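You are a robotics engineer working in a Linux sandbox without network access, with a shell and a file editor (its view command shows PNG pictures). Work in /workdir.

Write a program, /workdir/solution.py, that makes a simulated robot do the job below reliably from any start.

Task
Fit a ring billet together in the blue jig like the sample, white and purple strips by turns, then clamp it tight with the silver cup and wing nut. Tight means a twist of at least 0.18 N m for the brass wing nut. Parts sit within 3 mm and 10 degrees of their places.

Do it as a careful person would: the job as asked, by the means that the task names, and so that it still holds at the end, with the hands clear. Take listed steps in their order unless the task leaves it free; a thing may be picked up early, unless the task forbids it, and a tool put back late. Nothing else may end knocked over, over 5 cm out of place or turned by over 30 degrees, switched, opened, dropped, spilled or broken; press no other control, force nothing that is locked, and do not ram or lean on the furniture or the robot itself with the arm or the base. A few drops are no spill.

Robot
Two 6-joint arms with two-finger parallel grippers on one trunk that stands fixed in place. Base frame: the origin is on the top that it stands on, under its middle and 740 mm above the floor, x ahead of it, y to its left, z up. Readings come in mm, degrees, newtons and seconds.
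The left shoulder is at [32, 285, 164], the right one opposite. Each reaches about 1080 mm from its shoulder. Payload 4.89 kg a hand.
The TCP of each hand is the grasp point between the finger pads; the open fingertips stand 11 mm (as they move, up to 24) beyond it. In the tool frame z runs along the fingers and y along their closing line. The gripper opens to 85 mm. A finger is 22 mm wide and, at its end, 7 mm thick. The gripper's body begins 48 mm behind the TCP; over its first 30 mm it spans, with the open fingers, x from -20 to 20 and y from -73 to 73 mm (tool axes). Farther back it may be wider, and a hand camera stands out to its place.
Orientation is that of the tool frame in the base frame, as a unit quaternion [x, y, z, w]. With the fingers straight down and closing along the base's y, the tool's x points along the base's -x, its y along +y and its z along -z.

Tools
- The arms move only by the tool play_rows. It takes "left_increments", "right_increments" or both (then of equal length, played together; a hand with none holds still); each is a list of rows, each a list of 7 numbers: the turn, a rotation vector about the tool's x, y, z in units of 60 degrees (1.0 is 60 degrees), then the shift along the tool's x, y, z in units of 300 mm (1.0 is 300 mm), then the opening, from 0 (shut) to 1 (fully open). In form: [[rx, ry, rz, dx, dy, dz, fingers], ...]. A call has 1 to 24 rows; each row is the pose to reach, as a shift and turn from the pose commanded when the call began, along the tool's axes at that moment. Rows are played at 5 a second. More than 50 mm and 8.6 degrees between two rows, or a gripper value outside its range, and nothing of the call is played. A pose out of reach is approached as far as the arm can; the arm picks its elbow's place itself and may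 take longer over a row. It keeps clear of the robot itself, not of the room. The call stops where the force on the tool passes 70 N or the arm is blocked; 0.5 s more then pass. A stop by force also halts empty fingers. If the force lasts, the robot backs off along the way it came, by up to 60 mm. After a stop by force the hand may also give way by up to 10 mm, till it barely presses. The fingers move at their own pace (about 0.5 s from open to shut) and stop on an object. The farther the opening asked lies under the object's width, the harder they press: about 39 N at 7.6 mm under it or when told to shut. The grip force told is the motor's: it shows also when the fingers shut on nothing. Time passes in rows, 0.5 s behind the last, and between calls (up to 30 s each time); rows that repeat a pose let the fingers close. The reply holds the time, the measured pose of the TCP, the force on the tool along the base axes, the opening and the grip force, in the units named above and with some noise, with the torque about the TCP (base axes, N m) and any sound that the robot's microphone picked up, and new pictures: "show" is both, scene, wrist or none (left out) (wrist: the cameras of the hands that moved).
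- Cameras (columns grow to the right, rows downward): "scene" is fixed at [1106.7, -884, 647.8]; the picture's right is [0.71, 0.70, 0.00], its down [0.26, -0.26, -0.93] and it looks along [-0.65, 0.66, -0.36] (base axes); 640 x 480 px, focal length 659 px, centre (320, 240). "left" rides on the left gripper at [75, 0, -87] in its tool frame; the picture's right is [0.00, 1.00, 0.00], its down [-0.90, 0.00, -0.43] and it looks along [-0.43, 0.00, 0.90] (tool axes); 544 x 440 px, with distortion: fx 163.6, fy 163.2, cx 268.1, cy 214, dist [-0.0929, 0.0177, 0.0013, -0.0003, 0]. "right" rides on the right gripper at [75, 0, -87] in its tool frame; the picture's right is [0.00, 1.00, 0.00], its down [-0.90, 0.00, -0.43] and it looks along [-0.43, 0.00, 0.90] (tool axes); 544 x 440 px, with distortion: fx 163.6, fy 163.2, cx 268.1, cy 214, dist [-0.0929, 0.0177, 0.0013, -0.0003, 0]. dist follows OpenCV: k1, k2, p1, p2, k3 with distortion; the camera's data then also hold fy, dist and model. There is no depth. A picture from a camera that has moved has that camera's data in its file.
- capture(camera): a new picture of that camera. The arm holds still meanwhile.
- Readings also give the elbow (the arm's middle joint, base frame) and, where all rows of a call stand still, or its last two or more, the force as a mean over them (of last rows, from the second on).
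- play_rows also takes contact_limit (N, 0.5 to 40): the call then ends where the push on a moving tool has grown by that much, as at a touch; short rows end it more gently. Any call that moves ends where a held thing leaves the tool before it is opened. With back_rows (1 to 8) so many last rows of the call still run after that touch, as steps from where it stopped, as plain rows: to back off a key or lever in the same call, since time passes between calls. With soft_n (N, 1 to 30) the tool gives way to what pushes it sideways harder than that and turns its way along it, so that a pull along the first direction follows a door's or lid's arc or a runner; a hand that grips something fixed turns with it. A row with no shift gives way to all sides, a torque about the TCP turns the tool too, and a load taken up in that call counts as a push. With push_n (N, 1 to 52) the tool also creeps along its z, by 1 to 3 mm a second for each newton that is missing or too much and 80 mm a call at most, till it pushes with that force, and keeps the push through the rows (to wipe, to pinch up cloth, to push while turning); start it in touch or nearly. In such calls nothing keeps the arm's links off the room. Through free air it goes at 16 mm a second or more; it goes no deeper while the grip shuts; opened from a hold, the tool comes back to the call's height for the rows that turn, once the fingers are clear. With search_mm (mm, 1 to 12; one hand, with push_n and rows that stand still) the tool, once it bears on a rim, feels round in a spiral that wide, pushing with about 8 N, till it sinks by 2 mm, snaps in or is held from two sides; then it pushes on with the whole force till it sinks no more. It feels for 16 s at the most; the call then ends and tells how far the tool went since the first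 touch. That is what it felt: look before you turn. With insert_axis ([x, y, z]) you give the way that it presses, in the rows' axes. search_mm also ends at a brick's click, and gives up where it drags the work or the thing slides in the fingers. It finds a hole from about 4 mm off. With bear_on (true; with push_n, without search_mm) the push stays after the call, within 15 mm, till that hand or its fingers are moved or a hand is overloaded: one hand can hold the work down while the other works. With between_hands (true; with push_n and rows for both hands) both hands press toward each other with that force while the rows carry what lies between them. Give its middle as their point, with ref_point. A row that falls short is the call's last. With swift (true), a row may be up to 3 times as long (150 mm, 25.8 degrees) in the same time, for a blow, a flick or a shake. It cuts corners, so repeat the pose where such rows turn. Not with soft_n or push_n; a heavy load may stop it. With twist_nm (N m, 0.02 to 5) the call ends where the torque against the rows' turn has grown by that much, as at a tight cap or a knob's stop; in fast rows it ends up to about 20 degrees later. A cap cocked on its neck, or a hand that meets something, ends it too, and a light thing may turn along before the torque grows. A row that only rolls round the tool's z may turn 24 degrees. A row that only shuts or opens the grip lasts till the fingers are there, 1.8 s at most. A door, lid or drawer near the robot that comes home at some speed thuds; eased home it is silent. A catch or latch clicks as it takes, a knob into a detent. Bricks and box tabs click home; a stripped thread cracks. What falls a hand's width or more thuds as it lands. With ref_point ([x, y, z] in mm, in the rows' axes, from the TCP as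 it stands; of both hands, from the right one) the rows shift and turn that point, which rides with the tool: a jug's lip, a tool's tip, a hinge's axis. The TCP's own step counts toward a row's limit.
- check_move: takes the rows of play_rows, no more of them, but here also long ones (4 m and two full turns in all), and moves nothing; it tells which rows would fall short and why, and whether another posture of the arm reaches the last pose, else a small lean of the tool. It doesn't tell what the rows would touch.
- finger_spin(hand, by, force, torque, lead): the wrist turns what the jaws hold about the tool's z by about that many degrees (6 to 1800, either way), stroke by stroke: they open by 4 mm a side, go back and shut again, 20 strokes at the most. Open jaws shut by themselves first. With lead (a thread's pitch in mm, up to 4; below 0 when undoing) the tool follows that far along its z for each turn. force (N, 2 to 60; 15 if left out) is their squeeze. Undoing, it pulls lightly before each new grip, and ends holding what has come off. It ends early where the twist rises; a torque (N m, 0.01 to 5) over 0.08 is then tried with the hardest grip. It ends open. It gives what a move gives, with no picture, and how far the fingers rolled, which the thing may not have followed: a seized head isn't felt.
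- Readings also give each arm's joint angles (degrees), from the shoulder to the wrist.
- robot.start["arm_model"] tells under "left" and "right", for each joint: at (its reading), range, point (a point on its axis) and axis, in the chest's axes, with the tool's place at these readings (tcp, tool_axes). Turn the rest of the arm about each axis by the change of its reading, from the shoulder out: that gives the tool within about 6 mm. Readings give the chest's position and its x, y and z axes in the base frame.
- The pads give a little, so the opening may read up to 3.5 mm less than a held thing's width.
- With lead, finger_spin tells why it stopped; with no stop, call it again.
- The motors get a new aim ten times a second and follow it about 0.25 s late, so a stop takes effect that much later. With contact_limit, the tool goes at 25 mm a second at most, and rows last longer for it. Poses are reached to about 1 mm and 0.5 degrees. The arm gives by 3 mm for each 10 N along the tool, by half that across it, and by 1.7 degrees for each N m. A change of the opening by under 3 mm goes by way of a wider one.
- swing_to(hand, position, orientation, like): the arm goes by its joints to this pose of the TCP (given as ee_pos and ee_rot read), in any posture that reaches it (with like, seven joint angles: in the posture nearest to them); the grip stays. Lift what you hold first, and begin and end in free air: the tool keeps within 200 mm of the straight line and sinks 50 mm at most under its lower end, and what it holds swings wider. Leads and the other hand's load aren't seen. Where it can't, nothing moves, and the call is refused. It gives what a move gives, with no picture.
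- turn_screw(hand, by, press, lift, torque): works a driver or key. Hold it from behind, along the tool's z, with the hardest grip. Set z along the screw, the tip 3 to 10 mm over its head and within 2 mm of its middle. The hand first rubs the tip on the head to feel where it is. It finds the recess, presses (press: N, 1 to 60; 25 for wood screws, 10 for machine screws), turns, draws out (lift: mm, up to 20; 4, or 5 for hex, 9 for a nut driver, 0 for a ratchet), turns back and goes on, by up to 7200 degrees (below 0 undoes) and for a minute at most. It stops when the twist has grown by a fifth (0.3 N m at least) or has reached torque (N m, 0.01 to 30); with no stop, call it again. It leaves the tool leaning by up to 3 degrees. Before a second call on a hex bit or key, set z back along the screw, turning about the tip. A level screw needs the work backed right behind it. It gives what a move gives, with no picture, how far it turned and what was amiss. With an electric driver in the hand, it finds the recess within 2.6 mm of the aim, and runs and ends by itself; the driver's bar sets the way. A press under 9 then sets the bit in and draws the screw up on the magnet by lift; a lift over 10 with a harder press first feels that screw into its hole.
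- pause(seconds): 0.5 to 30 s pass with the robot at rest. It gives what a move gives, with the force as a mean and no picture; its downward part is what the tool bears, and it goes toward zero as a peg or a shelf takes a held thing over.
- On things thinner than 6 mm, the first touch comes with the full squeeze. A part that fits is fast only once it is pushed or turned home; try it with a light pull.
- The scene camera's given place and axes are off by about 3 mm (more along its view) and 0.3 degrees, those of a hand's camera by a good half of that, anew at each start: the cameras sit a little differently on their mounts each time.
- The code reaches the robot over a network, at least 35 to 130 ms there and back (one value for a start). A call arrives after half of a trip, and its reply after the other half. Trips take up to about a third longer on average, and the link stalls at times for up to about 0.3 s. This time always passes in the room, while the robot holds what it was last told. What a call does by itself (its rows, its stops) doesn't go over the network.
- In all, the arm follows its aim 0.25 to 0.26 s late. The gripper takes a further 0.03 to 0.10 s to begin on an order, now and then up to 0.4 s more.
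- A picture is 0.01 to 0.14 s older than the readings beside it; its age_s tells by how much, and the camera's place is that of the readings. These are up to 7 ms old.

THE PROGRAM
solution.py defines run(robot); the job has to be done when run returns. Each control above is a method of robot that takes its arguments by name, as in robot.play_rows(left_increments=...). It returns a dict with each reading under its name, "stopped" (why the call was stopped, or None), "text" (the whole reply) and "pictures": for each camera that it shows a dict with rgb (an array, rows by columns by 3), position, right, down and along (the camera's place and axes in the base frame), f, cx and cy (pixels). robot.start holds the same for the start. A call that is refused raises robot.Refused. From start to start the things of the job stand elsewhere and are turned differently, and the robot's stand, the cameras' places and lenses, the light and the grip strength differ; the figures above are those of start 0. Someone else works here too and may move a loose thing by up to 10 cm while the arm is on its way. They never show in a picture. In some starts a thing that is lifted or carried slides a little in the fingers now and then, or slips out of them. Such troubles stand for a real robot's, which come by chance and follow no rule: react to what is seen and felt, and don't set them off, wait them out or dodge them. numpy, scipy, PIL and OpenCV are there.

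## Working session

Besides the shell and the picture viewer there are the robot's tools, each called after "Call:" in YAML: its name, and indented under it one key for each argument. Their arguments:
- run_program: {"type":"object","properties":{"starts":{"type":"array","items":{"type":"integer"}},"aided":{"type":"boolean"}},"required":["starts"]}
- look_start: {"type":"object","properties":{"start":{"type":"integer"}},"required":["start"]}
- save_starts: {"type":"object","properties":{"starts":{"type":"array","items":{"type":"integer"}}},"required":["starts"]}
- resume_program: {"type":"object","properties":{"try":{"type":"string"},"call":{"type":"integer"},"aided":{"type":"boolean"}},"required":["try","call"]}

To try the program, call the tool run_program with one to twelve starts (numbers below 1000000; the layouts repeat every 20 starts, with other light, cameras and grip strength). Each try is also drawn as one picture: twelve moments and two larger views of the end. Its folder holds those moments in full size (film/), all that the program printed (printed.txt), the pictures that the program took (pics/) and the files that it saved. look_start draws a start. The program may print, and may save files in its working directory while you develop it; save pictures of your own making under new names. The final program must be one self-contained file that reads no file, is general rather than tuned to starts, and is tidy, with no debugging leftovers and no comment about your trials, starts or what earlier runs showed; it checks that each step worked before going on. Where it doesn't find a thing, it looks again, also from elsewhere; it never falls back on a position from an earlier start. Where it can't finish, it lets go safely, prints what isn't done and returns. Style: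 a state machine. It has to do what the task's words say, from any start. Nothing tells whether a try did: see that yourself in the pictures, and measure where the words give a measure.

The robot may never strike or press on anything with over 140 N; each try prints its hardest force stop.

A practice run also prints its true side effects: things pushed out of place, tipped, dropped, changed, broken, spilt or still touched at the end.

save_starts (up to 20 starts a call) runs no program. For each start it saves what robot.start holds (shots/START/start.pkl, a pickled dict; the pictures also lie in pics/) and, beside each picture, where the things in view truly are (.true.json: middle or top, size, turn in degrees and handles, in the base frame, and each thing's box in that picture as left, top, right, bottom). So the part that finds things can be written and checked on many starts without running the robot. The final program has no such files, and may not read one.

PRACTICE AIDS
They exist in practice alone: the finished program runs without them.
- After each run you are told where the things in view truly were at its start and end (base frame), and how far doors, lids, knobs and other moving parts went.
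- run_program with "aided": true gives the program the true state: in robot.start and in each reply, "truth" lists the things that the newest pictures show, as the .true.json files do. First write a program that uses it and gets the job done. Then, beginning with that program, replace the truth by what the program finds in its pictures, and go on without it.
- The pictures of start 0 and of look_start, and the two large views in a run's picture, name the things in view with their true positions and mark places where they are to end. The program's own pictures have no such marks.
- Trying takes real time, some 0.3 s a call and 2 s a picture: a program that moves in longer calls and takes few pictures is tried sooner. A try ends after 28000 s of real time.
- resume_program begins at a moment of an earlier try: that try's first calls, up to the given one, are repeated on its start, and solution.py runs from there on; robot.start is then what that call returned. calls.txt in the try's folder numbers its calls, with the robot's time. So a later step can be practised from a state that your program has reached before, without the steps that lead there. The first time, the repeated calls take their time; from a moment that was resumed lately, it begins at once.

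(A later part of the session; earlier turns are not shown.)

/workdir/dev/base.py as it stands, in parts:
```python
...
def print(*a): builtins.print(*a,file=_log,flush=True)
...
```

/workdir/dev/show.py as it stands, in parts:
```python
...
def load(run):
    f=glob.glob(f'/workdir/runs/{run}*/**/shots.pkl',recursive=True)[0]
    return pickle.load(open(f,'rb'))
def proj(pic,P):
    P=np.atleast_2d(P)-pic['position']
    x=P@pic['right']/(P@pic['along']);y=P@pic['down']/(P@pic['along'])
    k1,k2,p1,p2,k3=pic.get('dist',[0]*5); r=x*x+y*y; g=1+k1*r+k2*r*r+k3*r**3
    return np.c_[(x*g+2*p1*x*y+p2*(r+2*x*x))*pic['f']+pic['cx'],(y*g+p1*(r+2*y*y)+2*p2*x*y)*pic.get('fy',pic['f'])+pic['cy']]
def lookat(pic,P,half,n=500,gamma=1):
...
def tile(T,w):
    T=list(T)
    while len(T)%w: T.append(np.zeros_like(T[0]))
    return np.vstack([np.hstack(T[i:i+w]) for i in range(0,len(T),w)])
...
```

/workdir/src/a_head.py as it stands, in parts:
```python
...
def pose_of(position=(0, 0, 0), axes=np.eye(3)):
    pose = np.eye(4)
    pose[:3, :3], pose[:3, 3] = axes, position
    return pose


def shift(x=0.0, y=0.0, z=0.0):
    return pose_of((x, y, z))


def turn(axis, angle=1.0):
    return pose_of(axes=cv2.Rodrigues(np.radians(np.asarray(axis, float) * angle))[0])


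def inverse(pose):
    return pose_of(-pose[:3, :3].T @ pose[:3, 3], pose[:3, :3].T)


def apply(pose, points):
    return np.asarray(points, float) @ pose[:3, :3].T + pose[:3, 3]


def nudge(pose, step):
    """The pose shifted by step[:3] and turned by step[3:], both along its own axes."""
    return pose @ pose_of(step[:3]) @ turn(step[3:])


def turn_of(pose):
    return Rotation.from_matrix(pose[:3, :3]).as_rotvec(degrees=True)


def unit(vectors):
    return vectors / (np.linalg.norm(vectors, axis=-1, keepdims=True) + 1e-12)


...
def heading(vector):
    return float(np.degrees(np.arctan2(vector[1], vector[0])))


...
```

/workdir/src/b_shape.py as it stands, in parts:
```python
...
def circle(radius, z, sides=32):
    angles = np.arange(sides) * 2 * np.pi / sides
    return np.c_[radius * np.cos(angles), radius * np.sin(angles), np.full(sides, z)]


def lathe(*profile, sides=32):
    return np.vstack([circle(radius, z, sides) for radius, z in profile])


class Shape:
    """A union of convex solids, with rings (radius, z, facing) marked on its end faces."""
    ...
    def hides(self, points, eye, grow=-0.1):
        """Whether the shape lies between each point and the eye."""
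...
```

View /workdir/v/a.png

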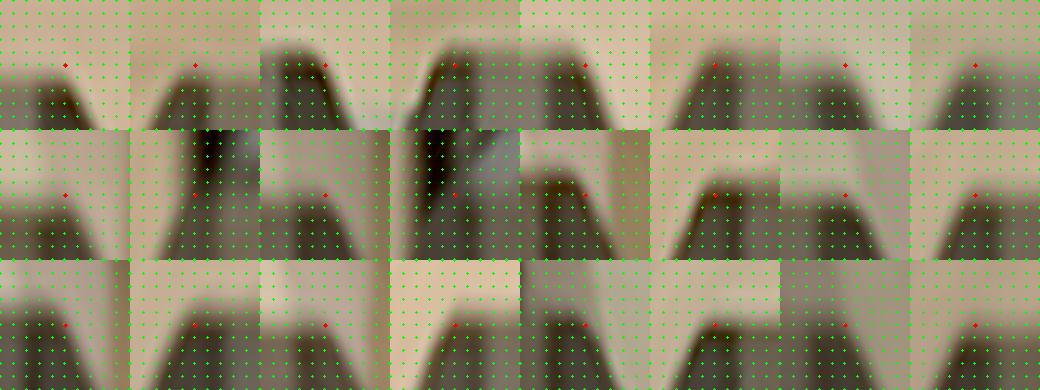

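```bash
cd /workdir; sed -i "s/+pic\['cx'\],/+pic['cx']-.5,/; s/+pic\['cy'\]\]/+pic['cy']-.5]/" dev/show.py
cat > src/c_things.py <<'E'
# ---------------------------------------------------------------------------------------------
# The things of the job.  A part's origin is the middle of its foot, and its z is its axis.
# ---------------------------------------------------------------------------------------------

BOARD_TOP, RACK_TOP = 9.0, 31.0
BOARD_SPAN, RACK_SPAN = ((-85, 85), (-240, 240)), ((-54, 44), (-225, -95))
RACK_HOLES = list(product((22, -32), (-115, -160, -205)))
SAMPLE_PLACE = (-50, 200, BOARD_TOP)
BENCH_SPAN = ((-330, 212), (-560, 560))

DISC_TOP, COLLAR_TOP, CUP_SEAT, NUT_SEAT, STUD_TOP = 16.0, 46.0, 82.0, 97.0, 110.0
CORE_LENGTH, STRIP_LENGTH, STRIP_SIDE, SLOT_RADIUS = 60.0, 74.0, 7.6, 14.4
THREAD_PITCH = 1.25

WING = np.array([(r, y, z) for r, z in ((7, 3.8), (19.5, 9.2), (20.7, 18), (19, 20), (13, 20), (7, 11.5))
                 for y in (-1.7, 1.7)])
TOOTH = np.array([(x, side * y, z) for x, y in ((10.1, 0.9), (17.3, 5.0), (17.9, 1.7))
                  for side in (-1, 1) for z in (0.4, CORE_LENGTH - 0.4)])

BOARD = Shape([box(*BOARD_SPAN, (0, BOARD_TOP)), box(*RACK_SPAN, (BOARD_TOP, RACK_TOP))], spacing=6)
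SAMPLE = Shape([lathe((18.5, 0), (18.5, STRIP_LENGTH), sides=16)], spacing=3)
JIG = Shape([lathe((56.5, 0), (58, 1.5), (58, DISC_TOP - 1.5), (56.5, DISC_TOP), sides=64),
             lathe((24, DISC_TOP), (24, COLLAR_TOP), sides=40),
             lathe((5, DISC_TOP), (5, 76), sides=16),
             lathe((3.9, 76), (3.9, STUD_TOP - 0.8), (3.1, STUD_TOP), sides=16)], spacing=3)
JIG_BULK = Shape([lathe((radius, 0), (radius, top), sides=16)
                  for radius, top in ((58.5, DISC_TOP), (24.2, COLLAR_TOP), (4.1, STUD_TOP))])
CORE = Shape([lathe((10.3, 0), (10.3, CORE_LENGTH), sides=36)]
             + [apply(turn(Z, angle), TOOTH) for angle in range(30, 360, 60)],
             rings=[(5.8, 0, -1), (5.8, CORE_LENGTH, 1)], spacing=2)
STRIP = Shape([box((-3.8, 3.8), (-3.8, 3.8), (0, STRIP_LENGTH))])
CUP = Shape([lathe((23.8, 0), (23.8, 14), (22.8, 15), sides=48)],
            rings=[(4.6, 15, 1), (22.8, 15, 1), (19.5, 0, -1)])
NUT = Shape([lathe((8, 0), (8, 12)), WING, WING * (-1, 1, 1)], rings=[(4.3, 0, -1), (4.3, 12, 1)])


def fingertip(opening):
    """How far the fingertips stand beyond the TCP; they swing on links 57 mm long."""
    return float(np.sqrt(57.15 ** 2 - (opening / 2 - 5.6) ** 2) - 32.75)


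def finger_solids(opening):
    """The two pads, then the fingers' backs, their linkages and the palm, in the tool frame."""
    half, tip = opening / 2, fingertip(opening)
    pad = np.vstack([box((-x, x), (half, half + 7), [tip - back])
                     for x, back in ((7, 0), (8.5, 0.3), (9.8, 1.2), (10.7, 2.5), (11, 4), (11, 38))])
    back = box((-7.5, 7.5), (half + 6, half + 13), (tip - 38, tip - 7))
    linkage = np.vstack([box((-14, 14), (half, half + 18), [tip - 38]),
                         box((-19, 19), (half + 1, half + 32), [tip - 47]),
                         box((-20, 20), (5, 70), [-80]),
                         box((-15, 15), [66 + half / 5], [-55])])
    return ([solid * (1, side, 1) for solid in (pad, back, linkage) for side in (-1, 1)]
            + [np.vstack([box((-20, 20), (-20, 20), [-48]), box((-20, 20), (-42, 42), (-78, -100))])])


def ramp(values, zero, one):
    return np.clip((values - zero) / (one - zero), 0, 1)


# Tints take a colour as log ratios to the bench's wood: lightness, red to green, blue to green.
def blue(light, red, cool):
    return ramp(cool - red, 0.7, 0.95)


def black(light, red, cool):
    return np.maximum(ramp(light, -0.6, -1.0), ramp(light, 0.1, -0.3) * ramp(cool - red, 0.2, 0.4))


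def silver(light, red, cool):
    return ramp(cool, 0.1, 0.22) * ramp(red, -0.05, -0.15) * ramp(light, -1.0, -0.7)


def brass(light, red, cool):
    return np.maximum(ramp(cool, 0.0, -0.15), ramp(red, -0.03, -0.12) * ramp(cool - 0.2 * light, 0.22, 0.12))


def purple(light, red, cool):
    return ramp(cool + red, 0.3, 0.55)


def pale(light, red, cool):
    return ramp(red, 0.02, -0.1) * ramp(cool, 0.3, 0.2) * ramp(light, -1.0, -0.6)


def spun(lies, period, step):
    return [turn(Z, angle) @ lie for lie in lies for angle in range(0, period, step)]


class Kind:
    """A kind of part: its shape, its tint and the ways in which it can come to rest."""

    def __init__(self, name, shape, tint, rests):
        self.name, self.shape, self.tint, self.rests = name, shape, tint, rests


UPRIGHT = [np.eye(4)]
STRIP_RESTS = (spun(UPRIGHT, 90, 15) + spun([turn(X, 90)], 180, 5)
               + spun([turn(X, tilt) for tilt in (82, 72, 60, 45, 25)], 360, 8))
CORE_KIND = Kind("core", CORE, black,
                 spun(UPRIGHT, 60, 10) + spun([turn(Y, 90)], 180, 8) + spun([turn(Y, 76)], 360, 12))
WHITE_KIND = Kind("white strip", STRIP, pale, STRIP_RESTS)
PURPLE_KIND = Kind("purple strip", STRIP, purple, STRIP_RESTS)
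CUP_KIND = Kind("cup", CUP, silver,
                UPRIGHT + [turn(X, 180)] + spun([turn(X, 22), turn(X, 158)], 360, 30) + spun([turn(X, 90)], 360, 12))
NUT_KIND = Kind("wing nut", NUT, brass,
                spun(UPRIGHT, 180, 10)
                + spun([turn(Y, 18), turn(X, 128)] + [turn(X, 90) @ turn(Z, roll) for roll in (-18, 18)], 360, 12))


E
cat > src/d_see.py <<'E'
# ---------------------------------------------------------------------------------------------
# Seeing
# ---------------------------------------------------------------------------------------------

def sample(image, pixels, method=cv2.INTER_LINEAR):
    pixels = np.asarray(pixels, np.float32)
    if pixels.size == 0:
        return np.zeros(pixels.shape[:-1] + image.shape[2:], np.float32)
    values = cv2.remap(image, pixels.reshape(len(pixels), -1, 2), None, method)
    return values.reshape(pixels.shape[:-1] + image.shape[2:])


def grid(xs, ys, z):
    return np.stack(np.meshgrid(xs, ys, [z], indexing="ij"), -1)[:, :, 0].astype(float)


def camera_pose(picture):
    axes = Rotation.from_matrix(np.c_[picture["right"], picture["down"], picture["along"]])
    return pose_of(picture["position"], axes.as_matrix())


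class Camera:
    """A camera's pose on its carrier, which is a tool or the base; calibration improves it."""

    def __init__(self, picture, carrier):
        self.mount = inverse(carrier) @ camera_pose(picture)


class View:
    """A picture, with the pose of its camera's carrier and the opening of the fingers in it."""

    def __init__(self, picture, camera, carrier, opening=None):
        self.camera, self.carrier, self.opening = camera, carrier, opening
        self.focal = np.array([picture["f"], picture.get("fy", picture["f"])])
        self.centre = np.array([picture["cx"], picture["cy"]]) - 0.5
        self.distortion = picture.get("dist", np.zeros(5))
        self.image = cv2.GaussianBlur(np.asarray(picture["rgb"], np.float32), (0, 0), 0.6)
        self.fingers = [] if opening is None else [(Shape(finger_solids(opening)), carrier)]

    @property
    def pose(self):
        return self.carrier @ self.camera.mount

    def pixels(self, local):
        x, y = np.clip(local[..., :2] / np.maximum(local[..., 2:], 1.0), -5, 5).T
        k1, k2, p1, p2, k3 = self.distortion
        r = x * x + y * y
        gain = 1 + r * (k1 + r * (k2 + r * k3))
        bent = np.array([x * gain + 2 * p1 * x * y + p2 * (r + 2 * x * x),
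                         y * gain + 2 * p2 * x * y + p1 * (r + 2 * y * y)])
        return bent.T * self.focal + self.centre

    def project(self, points):
        return self.pixels(apply(inverse(self.pose), points))

    def frames(self, pixels):
        return ((pixels > 4) & (pixels < np.array(self.image.shape[1::-1]) - 5)).all(-1)

    def sees(self, points, bodies):
        seen = self.frames(self.project(points))
        for shape, pose in bodies:
            back = inverse(pose)
            seen &= ~shape.hides(apply(back, points), apply(back, self.pose[:3, 3]), grow=-0.6)
        return seen

    def outline(self, shape, pose, bodies, fingers=True):
        """The shape's edges that neither the bodies nor the fingers hide, in its own frame."""
        points, along = shape.outline(apply(inverse(pose), self.pose[:3, 3]))
        seen = self.sees(apply(pose, points), bodies + self.fingers * fingers)
        return points[seen], along[seen]

    def trace(self, points, along, local_pose):
        """The pixels of edge points and the edges' normals there."""
        pixels = self.pixels(apply(local_pose, points))
        return pixels, unit(self.pixels(apply(local_pose, points + 0.1 * along)) - pixels)[:, ::-1] * (1, -1)

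    def cover(self, bodies, grow=0):
        mask = np.zeros(self.image.shape[:2], np.uint8)
        for shape, pose in bodies:
            for corners in shape.solids:
                hull = cv2.convexHull(self.project(apply(pose, corners)).round().astype(np.int32))
                cv2.fillConvexPoly(mask, hull, 1)
        return cv2.dilate(mask, np.ones((2 * grow + 1,) * 2, np.uint8))

    @cached_property
    def wood(self):
        """The bench's colour in this picture, which stands for the light and the colour cast."""
        pixels = self.project(grid(np.arange(100, 440, 15), np.arange(-520, 520, 15), 0)).reshape(-1, 2)
        pixels = pixels[self.frames(pixels)]
        colours = sample(self.image, pixels[sample(self.cover(self.fingers, 3), pixels) == 0]) + 4
        colours = colours[colours[:, 1] > 0.6 * np.median(colours[:, 1])]
        redness = colours[:, 0] / colours[:, 1]
        return np.median(colours[redness >= np.percentile(redness, 35)], axis=0)

    @cached_property
    def tones(self):
        red, green, cool = np.log((self.image + 4) / self.wood).transpose(2, 0, 1)
        return np.dstack([(red + green) / 2, red - green, cool - green]).astype(np.float32)

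    def tinted(self, tint):
        return tint(*self.tones.transpose(2, 0, 1))

    @cached_property
    def contrast(self):
        """The step from pixel to pixel that counts as half an edge."""
        return 0.07 * float(self.wood[1])

    @cached_property
    def grain(self):
        """Edge strength from 0 to 1, as a vector at twice the angle of the edge's normal."""
        dx, dy = (cv2.Scharr(self.image, -1, *order, scale=1 / 32) for order in ((1, 0), (0, 1)))
        xx, yy, xy = (dx * dx).sum(2), (dy * dy).sum(2), (dx * dy).sum(2)
        field = np.dstack([xx - yy, 2 * xy]) / (xx + yy + self.contrast ** 2)[..., None]
        return cv2.GaussianBlur(field, (0, 0), 0.6)

    def find_edges(self, pixels, normals, reach):
        """The offset of the likeliest edge along each normal, and its strength from 0 to 1."""
        steps = np.arange(-reach - 1, reach + 1.1, 0.5)
        profile = sample(self.image, pixels[:, None] + steps[:, None] * normals[:, None], cv2.INTER_CUBIC)
        slope = np.linalg.norm(profile[:, 2:] - profile[:, :-2], axis=2)
        steps, before, peak, after = steps[2:-2], slope[:, :-2], slope[:, 1:-1], slope[:, 2:]
        strength = ((peak >= before) & (peak >= after)) * peak / (peak + 2 * self.contrast)
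        best = np.arange(len(pixels)), np.argmax(strength * np.exp(-0.5 * (steps / reach) ** 2), axis=1)
        bend = np.minimum(before - 2 * peak + after, -1e-6)[best]
        offsets = steps[best[1]] + 0.5 * np.clip(0.5 * (before - after)[best] / bend, -0.5, 0.5)
        agreement = (sample(self.grain, pixels + offsets[:, None] * normals) * doubled(normals)).sum(1)
        return offsets, np.sqrt(strength[best] * np.clip(agreement, 0, 1))


def doubled(normals):
    return np.c_[normals[:, 0] ** 2 - normals[:, 1] ** 2, 2 * normals[:, 0] * normals[:, 1]]


def adjust(sightings, spreads, reaches):
    """The unknowns that lay model edges best on picture edges, within the spreads expected.

    A sighting is a view, a function that gives the edges in it, and a function that gives their
    pose in the camera's frame; both functions take the unknowns.
    """
    spreads = np.asarray(spreads, float)
    unknowns = np.zeros(len(spreads))
    for reach in reaches:
        misses, weights, slopes = [], [], []
        for view, edges_at, pose_at in sightings:
            points, along = edges_at(unknowns)
            pixels, normals = view.trace(points, along, pose_at(unknowns))
            offsets, strengths = view.find_edges(pixels, normals, reach)
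            moved = [view.pixels(apply(pose_at(unknowns + step), points)) for step in np.eye(len(spreads)) * 0.01]
            slopes.append(((np.array(moved) - pixels) * normals).sum(2).T / 0.01)
            misses.append(offsets)
            weights.append(strengths ** 2)
        misses, weights, slopes = np.concatenate(misses), np.concatenate(weights), np.vstack(slopes)
        step = np.zeros(len(spreads))
        for scale in (1.0, 0.5, 0.25, 0.2, 0.2):
            weighted = slopes.T * weights / (1 + ((misses - slopes @ step) / (scale * reach)) ** 2)
            step = np.linalg.solve(weighted @ slopes + np.diag(spreads ** -2.0),
                                   weighted @ misses - unknowns / spreads ** 2)
        unknowns = unknowns + step
    return unknowns


def fit(shape, pose, views, bodies, spreads=(3, 3, 3, 8, 8, 8), reaches=(3, 2, 2, 1.5), axes=np.eye(3)):
    """The pose near the given one that fits the views; spreads are shifts and turns along axes."""
    pivot = pose_of(apply(pose, shape.middle), axes)
    from_pivot = inverse(pivot) @ pose

    def moved(step):
        return nudge(pivot, step) @ from_pivot

    return moved(adjust([(view,
                          lambda step, view=view: view.outline(shape, moved(step), bodies),
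                          lambda step, back=inverse(view.pose): back @ moved(step))
                         for view in views], spreads, reaches))


def support(shape, pose, views, bodies):
    """How well the views bear out the shape's edges at this pose, from 0 to 1."""
    total, count = 0.0, 20
    for view in views:
        pixels, normals = view.trace(*view.outline(shape, pose, bodies), inverse(view.pose) @ pose)
        offsets, strengths = view.find_edges(pixels, normals, 1.5)
        total += (strengths * np.exp(-0.5 * (offsets / 0.7) ** 2)).sum()
        count += len(offsets)
    return total / count


def tint_share(tint, shape, pose, views, bodies):
    """The share of the shape's picture that has the tint."""
    total, count = 0.0, 5
    for view in views:
        tones = view.tones[view.cover([(shape, pose)]) > view.cover(bodies + view.fingers)]
        total += tint(*tones.T).sum()
        count += len(tones)
    return total / count


def locate(kind, spot, floors, views, bodies, reach, tries):
    """The best pose of a part that rests within reach of the spot, and the score of that pose."""
    steps = np.arange(-reach, reach + 1, 1.5)
    shifts = np.array(list(product(steps, steps, np.arange(min(floors), max(floors) + 1, 4.4))))
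    guesses = []
    for rest in kind.rests:
        middle = apply(rest, kind.shape.middle)
        pose = shift(spot[0] - middle[0], spot[1] - middle[1], -apply(rest, kind.shape.corners)[:, 2].min()) @ rest
        scores, count = np.zeros(len(shifts)), 10
        for view in views:
            points, along = view.outline(kind.shape, shift(z=max(floors)) @ pose, bodies)
            thinned = np.linspace(0, len(points) - 1, min(len(points), 90)).astype(int)
            pixels, normals = view.trace(points[thinned], along[thinned], inverse(view.pose) @ pose)
            centre = apply(pose, kind.shape.middle)
            slides = view.project(centre + shifts) - view.project(centre)
            scores += sample(view.grain, slides[:, None] + pixels).reshape(len(shifts), -1) @ doubled(normals).ravel()
            count += len(pixels)
        guesses.append((scores.max() / count, shift(*shifts[scores.argmax()]) @ pose))
    guesses.sort(key=lambda guess: -guess[0])
    poses = [fit(kind.shape, pose, views, bodies, reaches=(2.5, 2, 2, 1.5, 1.5)) for _, pose in guesses[:tries]]
    return max(((pose, support(kind.shape, pose, views, bodies)) for pose in poses), key=lambda found: found[1])


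def plan_map(views, layer, points):
    """The mean over the views of a picture layer at a grid of points."""
    seen = [view.frames(view.project(points)) & (sample(view.cover(view.fingers, 3), view.project(points)) == 0)
            for view in views]
    values = [sample(layer(view), view.project(points)) for view in views]
    return (np.sum(np.multiply(values, seen), 0) / np.maximum(np.sum(seen, 0), 1)).astype(np.float32)


def find_jig(views):
    points = grid(np.arange(40, 620, 2), np.arange(-520, 520, 2), BOARD_TOP + DISC_TOP)
    radii = np.linalg.norm(grid(np.arange(-70, 71, 2), np.arange(-70, 71, 2), 0), axis=2)
    ring = 1.0 * ((radii > 30) & (radii < 58)) - 1.0 * ((radii > 62) & (radii < 70))
    scores = cv2.filter2D(plan_map(views, lambda view: view.tinted(blue), points), -1, ring / (ring > 0).sum())
    if scores.max() < 0.3:
        return None
    pose = shift(*points.reshape(-1, 3)[scores.argmax(), :2], BOARD_TOP)
    return fit(JIG, pose, views, [], (5, 5, 0.01, 0.01, 0.01, 0.01), (4, 3, 2))


def within(points, span, margin=0.0):
    lows, highs = np.transpose(span)
    return ((points[..., :2] > lows - margin) & (points[..., :2] < highs + margin)).all(-1)


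def find_board(views):
    points = grid(np.arange(0, 640, 4), np.arange(-560, 560, 4), BOARD_TOP)
    layout = plan_map(views, lambda view: view.tinted(pale) * ramp(view.tones[..., 0], -0.1, 0.15)
                      + view.tinted(blue) - 0.5, points)
    around = grid(np.arange(-280, 281, 4), np.arange(-280, 281, 4), 0)
    guesses = []
    for angle in range(0, 360, 3):
        local = apply(turn(Z, -angle), around)
        pattern = 2.0 * (within(local, BOARD_SPAN) & ~within(local, RACK_SPAN)) - within(local, BOARD_SPAN, 24)
        scores = cv2.filter2D(layout, -1, pattern / np.abs(pattern).sum(), borderType=cv2.BORDER_CONSTANT)
        guesses.append((scores.max(), angle, *points.reshape(-1, 3)[scores.argmax(), :2]))
    score, angle, x, y = max(guesses)
    if score < 0.15:
        return None
    return fit(BOARD, shift(x, y) @ turn(Z, angle), views, [], (8, 8, 0.01, 0.01, 0.01, 2), (6, 4, 3, 2))


def calibrate(camera, views, board, jig):
    """Correct a hand camera's mount from the board, the jig and its own fingers; returns both poses."""
    def sighting(view, shape, pose, bodies, own_step, fingers=True):
        edges = view.outline(shape, pose, bodies, fingers)
        return view, lambda _: edges, lambda x: inverse(nudge(view.pose, x[:6])) @ nudge(pose, own_step(x))

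    for reaches in ((7, 5, 4, 3), (3, 2, 2, 1.5, 1.5)):
        standing = [(JIG_BULK, jig), (SAMPLE, board @ shift(*SAMPLE_PLACE))]
        sightings = [sighting(view, BOARD, board, standing, lambda x: [x[6], x[7], 0, 0, 0, x[8]]) for view in views]
        sightings += [sighting(view, JIG, jig, [(BOARD, board)], lambda x: [x[9], x[10], 0, 0, 0, 0]) for view in views]
        x = adjust(sightings, [3, 3, 3, 0.5, 0.5, 0.5, 5, 5, 1, 5, 5], reaches)
        camera.mount = nudge(camera.mount, x[:6])
        board, jig = nudge(board, [x[6], x[7], 0, 0, 0, x[8]]), nudge(jig, [x[9], x[10], 0, 0, 0, 0])
    return board, jig


E
cat > dev/lib.py <<'E'
import os; os.environ['OMP_NUM_THREADS']='1'; os.environ['OPENBLAS_NUM_THREADS']='1'
import glob,time,sys,pickle
from show import *
for f in sorted(glob.glob('/workdir/src/*.py')): exec(compile(open(f).read(),f,'exec'))
np.set_printoptions(precision=2,suppress=True,linewidth=200)
def ee(last,h): return pose_of(last[h+'_ee_pos'],Rotation.from_quat(last[h+'_ee_rot']).as_matrix())
def mkviews(S):
    cams={}
    for s in S:
        h=s['cam']; car=np.eye(4) if h=='scene' else ee(s['last'],h)
        if h not in cams: cams[h]=Camera(s['pic'],car)
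        s['v']=View(s['pic'],cams[h],car,None if h=='scene' else s['last'][h+'_gripper_width']); s['v'].pic=s['pic']
    return cams
def aspic(v): return dict(v.pic,position=v.pose[:3,3],right=v.pose[:3,0],down=v.pose[:3,1],along=v.pose[:3,2])
def overlay(v,shape,pose,bodies=[],n=300,gamma=.8,half=None,fingers=True):
    P,_=v.outline(shape,pose,bodies,fingers); uv=v.project(apply(pose,P)); C=v.project(apply(pose,shape.corners)); c=(C.min(0)+C.max(0))/2; half=half or (C.max(0)-C.min(0)).max()*.6+6
    k=n/2/half; M=np.array([[k,0,n/2-k*c[0]],[0,k,n/2-k*c[1]]])
    im=cv2.warpAffine(v.pic['rgb'][:,:,::-1].copy(),M,(n,n),flags=cv2.INTER_CUBIC); im=(255*(im/255.)**gamma).astype('u1')
    for p in uv*k+M[:,2]:
        if 0<=p[0]<n-1 and 0<=p[1]<n-1: cv2.circle(im,tuple(p.round().astype(int)),1,(0,255,0),-1)
    return im
E
cat > dev/t6.py <<'E'
from lib import *
T=[];F=[]
for run in ('004_start1','004_start4','009_start23','009_start25','009_start28','009_start34','009_start36','009_start39'):
    S=load(run); cams=mkviews(S)
    sv=[s['v'] for s in S if s['tag']=='survey' and s['cam']!='scene'] or [S[0]['v'],S[8]['v']]
    t=time.time(); jig=find_jig(sv); board=find_board(sv); print(run,jig[:3,3],board[:3,3],heading(board[:,0]),time.time()-t)
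    for h in HANDS:
        V=[s['v'] for s in S if s['cam']==h and s['tag'] in('cal','survey')]; m0=cams[h].mount; t=time.time()
        b,j=calibrate(cams[h],V,board,jig); d=inverse(m0)@cams[h].mount
        pads=Shape(finger_solids(85)[:4],spacing=1); hid=[(Shape(finger_solids(85)[4:]),None)]
        f=[inverse(v.carrier)@ (lambda v: (setattr(v,'f0',v.fingers),setattr(v,'fingers',[]),fit(pads,v.carrier,[v],[(hid[0][0],v.carrier)],(3,3,.001,.001,.001,.001),(2,2,1.5),axes=v.carrier[:3,:3]),setattr(v,'fingers',v.f0))[2])(v) for v in V]
        f=np.array([x[:2,3] for x in f])
        print('  ',h,d[:3,3],turn_of(d),b[:2,3],round(heading(b[:,0]),2),j[:2,3],round(time.time()-t,1),'fingers',f.mean(0),f.std(0))
    T.append(overlay(V[1],Shape(finger_solids(85)[0:4:2],spacing=1),V[1].carrier,fingers=False,n=350))
cv2.imwrite('/workdir/v/a.png',tile(T,4))
E
cd dev; python3 t6.py
```

```text
Traceback (most recent call last):
  File "/workdir/dev/t6.py", line 6, in <module>
    t=time.time(); jig=find_jig(sv); board=find_board(sv); print(run,jig[:3,3],board[:3,3],heading(board[:,0]),time.time()-t)
                                                                     ~~~^^^^^^
TypeError: 'NoneType' object is not subscriptable
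```

View /workdir/v/a.png

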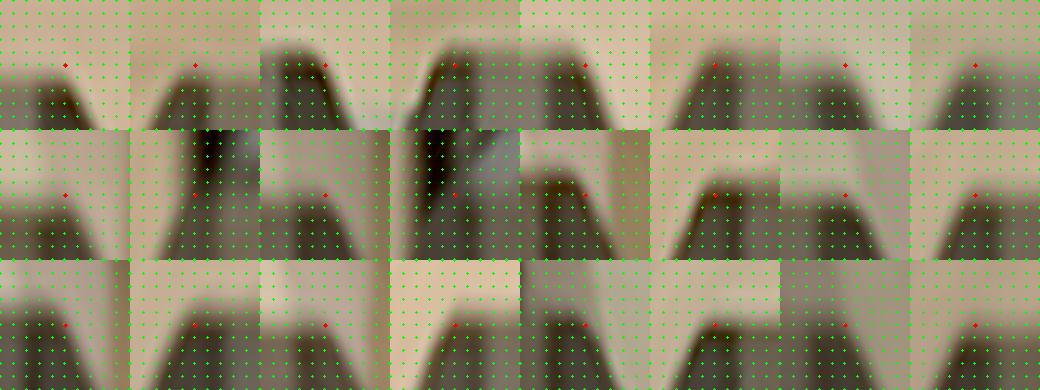

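```bash
cd /workdir && ls -la . src dev && cat src/a_head.py src/b_shape.py
```

```text
.:
total 48
drwxr-xr-x  9 agent agent 4096 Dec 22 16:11 .
drwxr-xr-x 22 root  root  4096 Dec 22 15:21 ..
drwxr-xr-x  2 agent agent 4096 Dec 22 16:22 dev
drwxr-xr-x  2 agent agent 4096 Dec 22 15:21 pics
drwxr-xr-x 17 agent agent 4096 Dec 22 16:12 runs
drwxr-xr-x 22 agent agent 4096 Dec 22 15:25 shots
-rw-r--r--  1 agent agent 4681 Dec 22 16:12 solution.py
drwxr-xr-x  2 agent agent 4096 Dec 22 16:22 src
drwxr-xr-x  3 agent agent 4096 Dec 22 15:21 start0
drwxr-xr-x  2 agent agent 4096 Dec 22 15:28 v

dev:
total 100
drwxr-xr-x 2 agent agent 4096 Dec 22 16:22 .
drwxr-xr-x 9 agent agent 4096 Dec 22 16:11 ..
-rw-r--r-- 1 agent agent 2651 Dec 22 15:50 base.py
-rw-r--r-- 1 agent agent  220 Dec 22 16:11 cal_004_start1_left.pkl
-rw-r--r-- 1 agent agent  220 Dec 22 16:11 cal_004_start1_right.pkl
-rw-r--r-- 1 agent agent  220 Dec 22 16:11 cal_004_start4_left.pkl
-rw-r--r-- 1 agent agent  220 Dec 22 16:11 cal_004_start4_right.pkl
-rw-r--r-- 1 agent agent 1643 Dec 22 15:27 e1.py
-rw-r--r-- 1 agent agent 1442 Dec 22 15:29 e2.py
-rw-r--r-- 1 agent agent 1861 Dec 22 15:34 e3.py
-rw-r--r-- 1 agent agent 2560 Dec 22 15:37 e4.py
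-rw-r--r-- 1 agent agent  885 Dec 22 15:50 e5.py
-rw-r--r-- 1 agent agent  403 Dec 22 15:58 e6.py
-rw-r--r-- 1 agent agent 1476 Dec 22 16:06 e7.py
-rw-r--r-- 1 agent agent 2030 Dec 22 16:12 e8.py
-rw-r--r-- 1 agent agent 1378 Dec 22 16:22 lib.py
-rw-r--r-- 1 agent agent 1432 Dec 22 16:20 lib0.py
-rw-r--r-- 1 agent agent  697 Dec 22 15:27 sheet0.py
-rw-r--r-- 1 agent agent 2120 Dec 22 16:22 show.py
-rw-r--r-- 1 agent agent  658 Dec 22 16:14 t1.py
-rw-r--r-- 1 agent agent 1808 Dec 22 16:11 t2.py
-rw-r--r-- 1 agent agent  846 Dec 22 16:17 t3.py
-rw-r--r-- 1 agent agent 2806 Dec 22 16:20 t4.py
-rw-r--r-- 1 agent agent 1541 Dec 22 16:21 t5.py
-rw-r--r-- 1 agent agent 1269 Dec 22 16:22 t6.py

src:
total 40
drwxr-xr-x 2 agent agent  4096 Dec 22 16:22 .
drwxr-xr-x 9 agent agent  4096 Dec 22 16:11 ..
-rw-r--r-- 1 agent agent  2004 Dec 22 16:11 a_head.py
-rw-r--r-- 1 agent agent  3716 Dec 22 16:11 b_shape.py
-rw-r--r-- 1 agent agent  5187 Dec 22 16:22 c_things.py
-rw-r--r-- 1 agent agent 13930 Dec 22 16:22 d_see.py
"""Fit a ring billet together in its jig and clamp it with the cup and the wing nut.

Every part is found by fitting a model of its edges to camera pictures.  Lengths are in mm, angles
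in degrees, and a pose is a 4 x 4 matrix in the base frame unless its name says otherwise.
"""
from functools import cached_property
from itertools import product

import cv2
import numpy as np
from scipy import ndimage
from scipy.spatial import ConvexHull
from scipy.spatial.transform import Rotation

X, Y, Z = np.eye(3)
HANDS = ("left", "right")


# ---------------------------------------------------------------------------------------------
# Poses
# ---------------------------------------------------------------------------------------------

def pose_of(position=(0, 0, 0), axes=np.eye(3)):
    pose = np.eye(4)
    pose[:3, :3], pose[:3, 3] = axes, position
    return pose


def shift(x=0.0, y=0.0, z=0.0):
    return pose_of((x, y, z))


def turn(axis, angle=1.0):
    return pose_of(axes=cv2.Rodrigues(np.radians(np.asarray(axis, float) * angle))[0])


def inverse(pose):
    return pose_of(-pose[:3, :3].T @ pose[:3, 3], pose[:3, :3].T)


def apply(pose, points):
    return np.asarray(points, float) @ pose[:3, :3].T + pose[:3, 3]


def nudge(pose, step):
    """The pose shifted by step[:3] and turned by step[3:], both along its own axes."""
    return pose @ pose_of(step[:3]) @ turn(step[3:])


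def turn_of(pose):
    return Rotation.from_matrix(pose[:3, :3]).as_rotvec(degrees=True)


def unit(vectors):
    return vectors / (np.linalg.norm(vectors, axis=-1, keepdims=True) + 1e-12)


def angle_between(a, b):
    return float(np.degrees(np.arccos(np.clip(unit(a) @ unit(b), -1, 1))))


def tilt_of(pose):
    return angle_between(pose[:3, 2], Z)


def heading(vector):
    return float(np.degrees(np.arctan2(vector[1], vector[0])))


def wrap(angle, period=360.0):
    return (angle + period / 2) % period - period / 2


def distance(a, b):
    return float(np.linalg.norm(a[:3, 3] - b[:3, 3]))


# ---------------------------------------------------------------------------------------------
# Shapes
# ---------------------------------------------------------------------------------------------

def box(xs, ys, zs):
    return np.array(list(product(xs, ys, zs)), float)


def circle(radius, z, sides=32):
    angles = np.arange(sides) * 2 * np.pi / sides
    return np.c_[radius * np.cos(angles), radius * np.sin(angles), np.full(sides, z)]


def lathe(*profile, sides=32):
    return np.vstack([circle(radius, z, sides) for radius, z in profile])


class Shape:
    """A union of convex solids, with rings (radius, z, facing) marked on its end faces."""

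    def __init__(self, solids, rings=(), spacing=1.5):
        self.solids, self.rings, self.spacing = solids, rings, spacing
        self.hulls = [ConvexHull(corners) for corners in solids]
        planes = [np.unique(hull.equations.round(6), axis=0) for hull in self.hulls]
        self.planes = np.vstack(planes)
        self.firsts = np.cumsum([0] + [len(p) for p in planes[:-1]])
        self.corners = np.vstack(solids)
        self.middle = (self.corners.min(0) + self.corners.max(0)) / 2
        self.radius = np.linalg.norm(self.corners - self.middle, axis=1).max()

    @cached_property
    def edges(self):
        """Points along all edges, with their direction and the normals of the two faces there."""
        lines = []
        for hull in self.hulls:
            for face, k in product(range(len(hull.simplices)), range(3)):
                other = hull.neighbors[face, k]
                one, two = hull.equations[[face, other], :3]
                if other > face and one @ two < 0.9999:
                    lines.append((*hull.points[np.delete(hull.simplices[face], k)], one, two))
        for radius, z, facing in self.rings:
            rim = circle(radius, z, max(16, int(2 * np.pi * radius / self.spacing)))
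            lines += [(a, b, facing * Z, 0 * Z) for a, b in zip(rim, np.roll(rim, 1, 0))]
        samples = []
        for a, b, one, two in lines:
            count = max(1, round(np.linalg.norm(b - a) / self.spacing))
            samples += [(a + (b - a) * (i + 0.5) / count, unit(b - a), one, two) for i in range(count)]
        points, along, one, two = np.array(samples).transpose(1, 0, 2)
        exposed = self.gap(points + 0.2 * unit(one + two)) > 0.03
        return points[exposed], along[exposed], one[exposed], two[exposed]

    def gap(self, points):
        """A lower bound of the points' distance from the shape; negative inside."""
        heights = points @ self.planes[:, :3].T + self.planes[:, 3]
        return np.maximum.reduceat(heights, self.firsts, axis=1).min(1)

    def hides(self, points, eye, grow=-0.1):
        """Whether the shape lies between each point and the eye."""
        heights = points @ self.planes[:, :3].T + self.planes[:, 3] - grow
        slopes = (eye - points) @ self.planes[:, :3].T + 1e-9
        cuts = -heights / slopes
        enter = np.maximum.reduceat(np.where(slopes < 0, cuts, 0), self.firsts, axis=1)
        leave = np.minimum.reduceat(np.where(slopes > 0, cuts, 1), self.firsts, axis=1)
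        return (np.maximum(enter, 0) < np.minimum(leave, 1)).any(1)

    def outline(self, eye):
        """Points and directions of the edges seen from the eye: silhouettes and sharp creases."""
        points, along, one, two = self.edges
        sight = eye - points
        front_one, front_two = (one * sight).sum(1) > 0, (two * sight).sum(1) > 0
        drawn = (front_one != front_two) | (front_one & ((one * two).sum(1) < 0.5))
        points, along = points[drawn], along[drawn]
        seen = ~self.hides(points, eye)
        return points[seen], along[seen]
```

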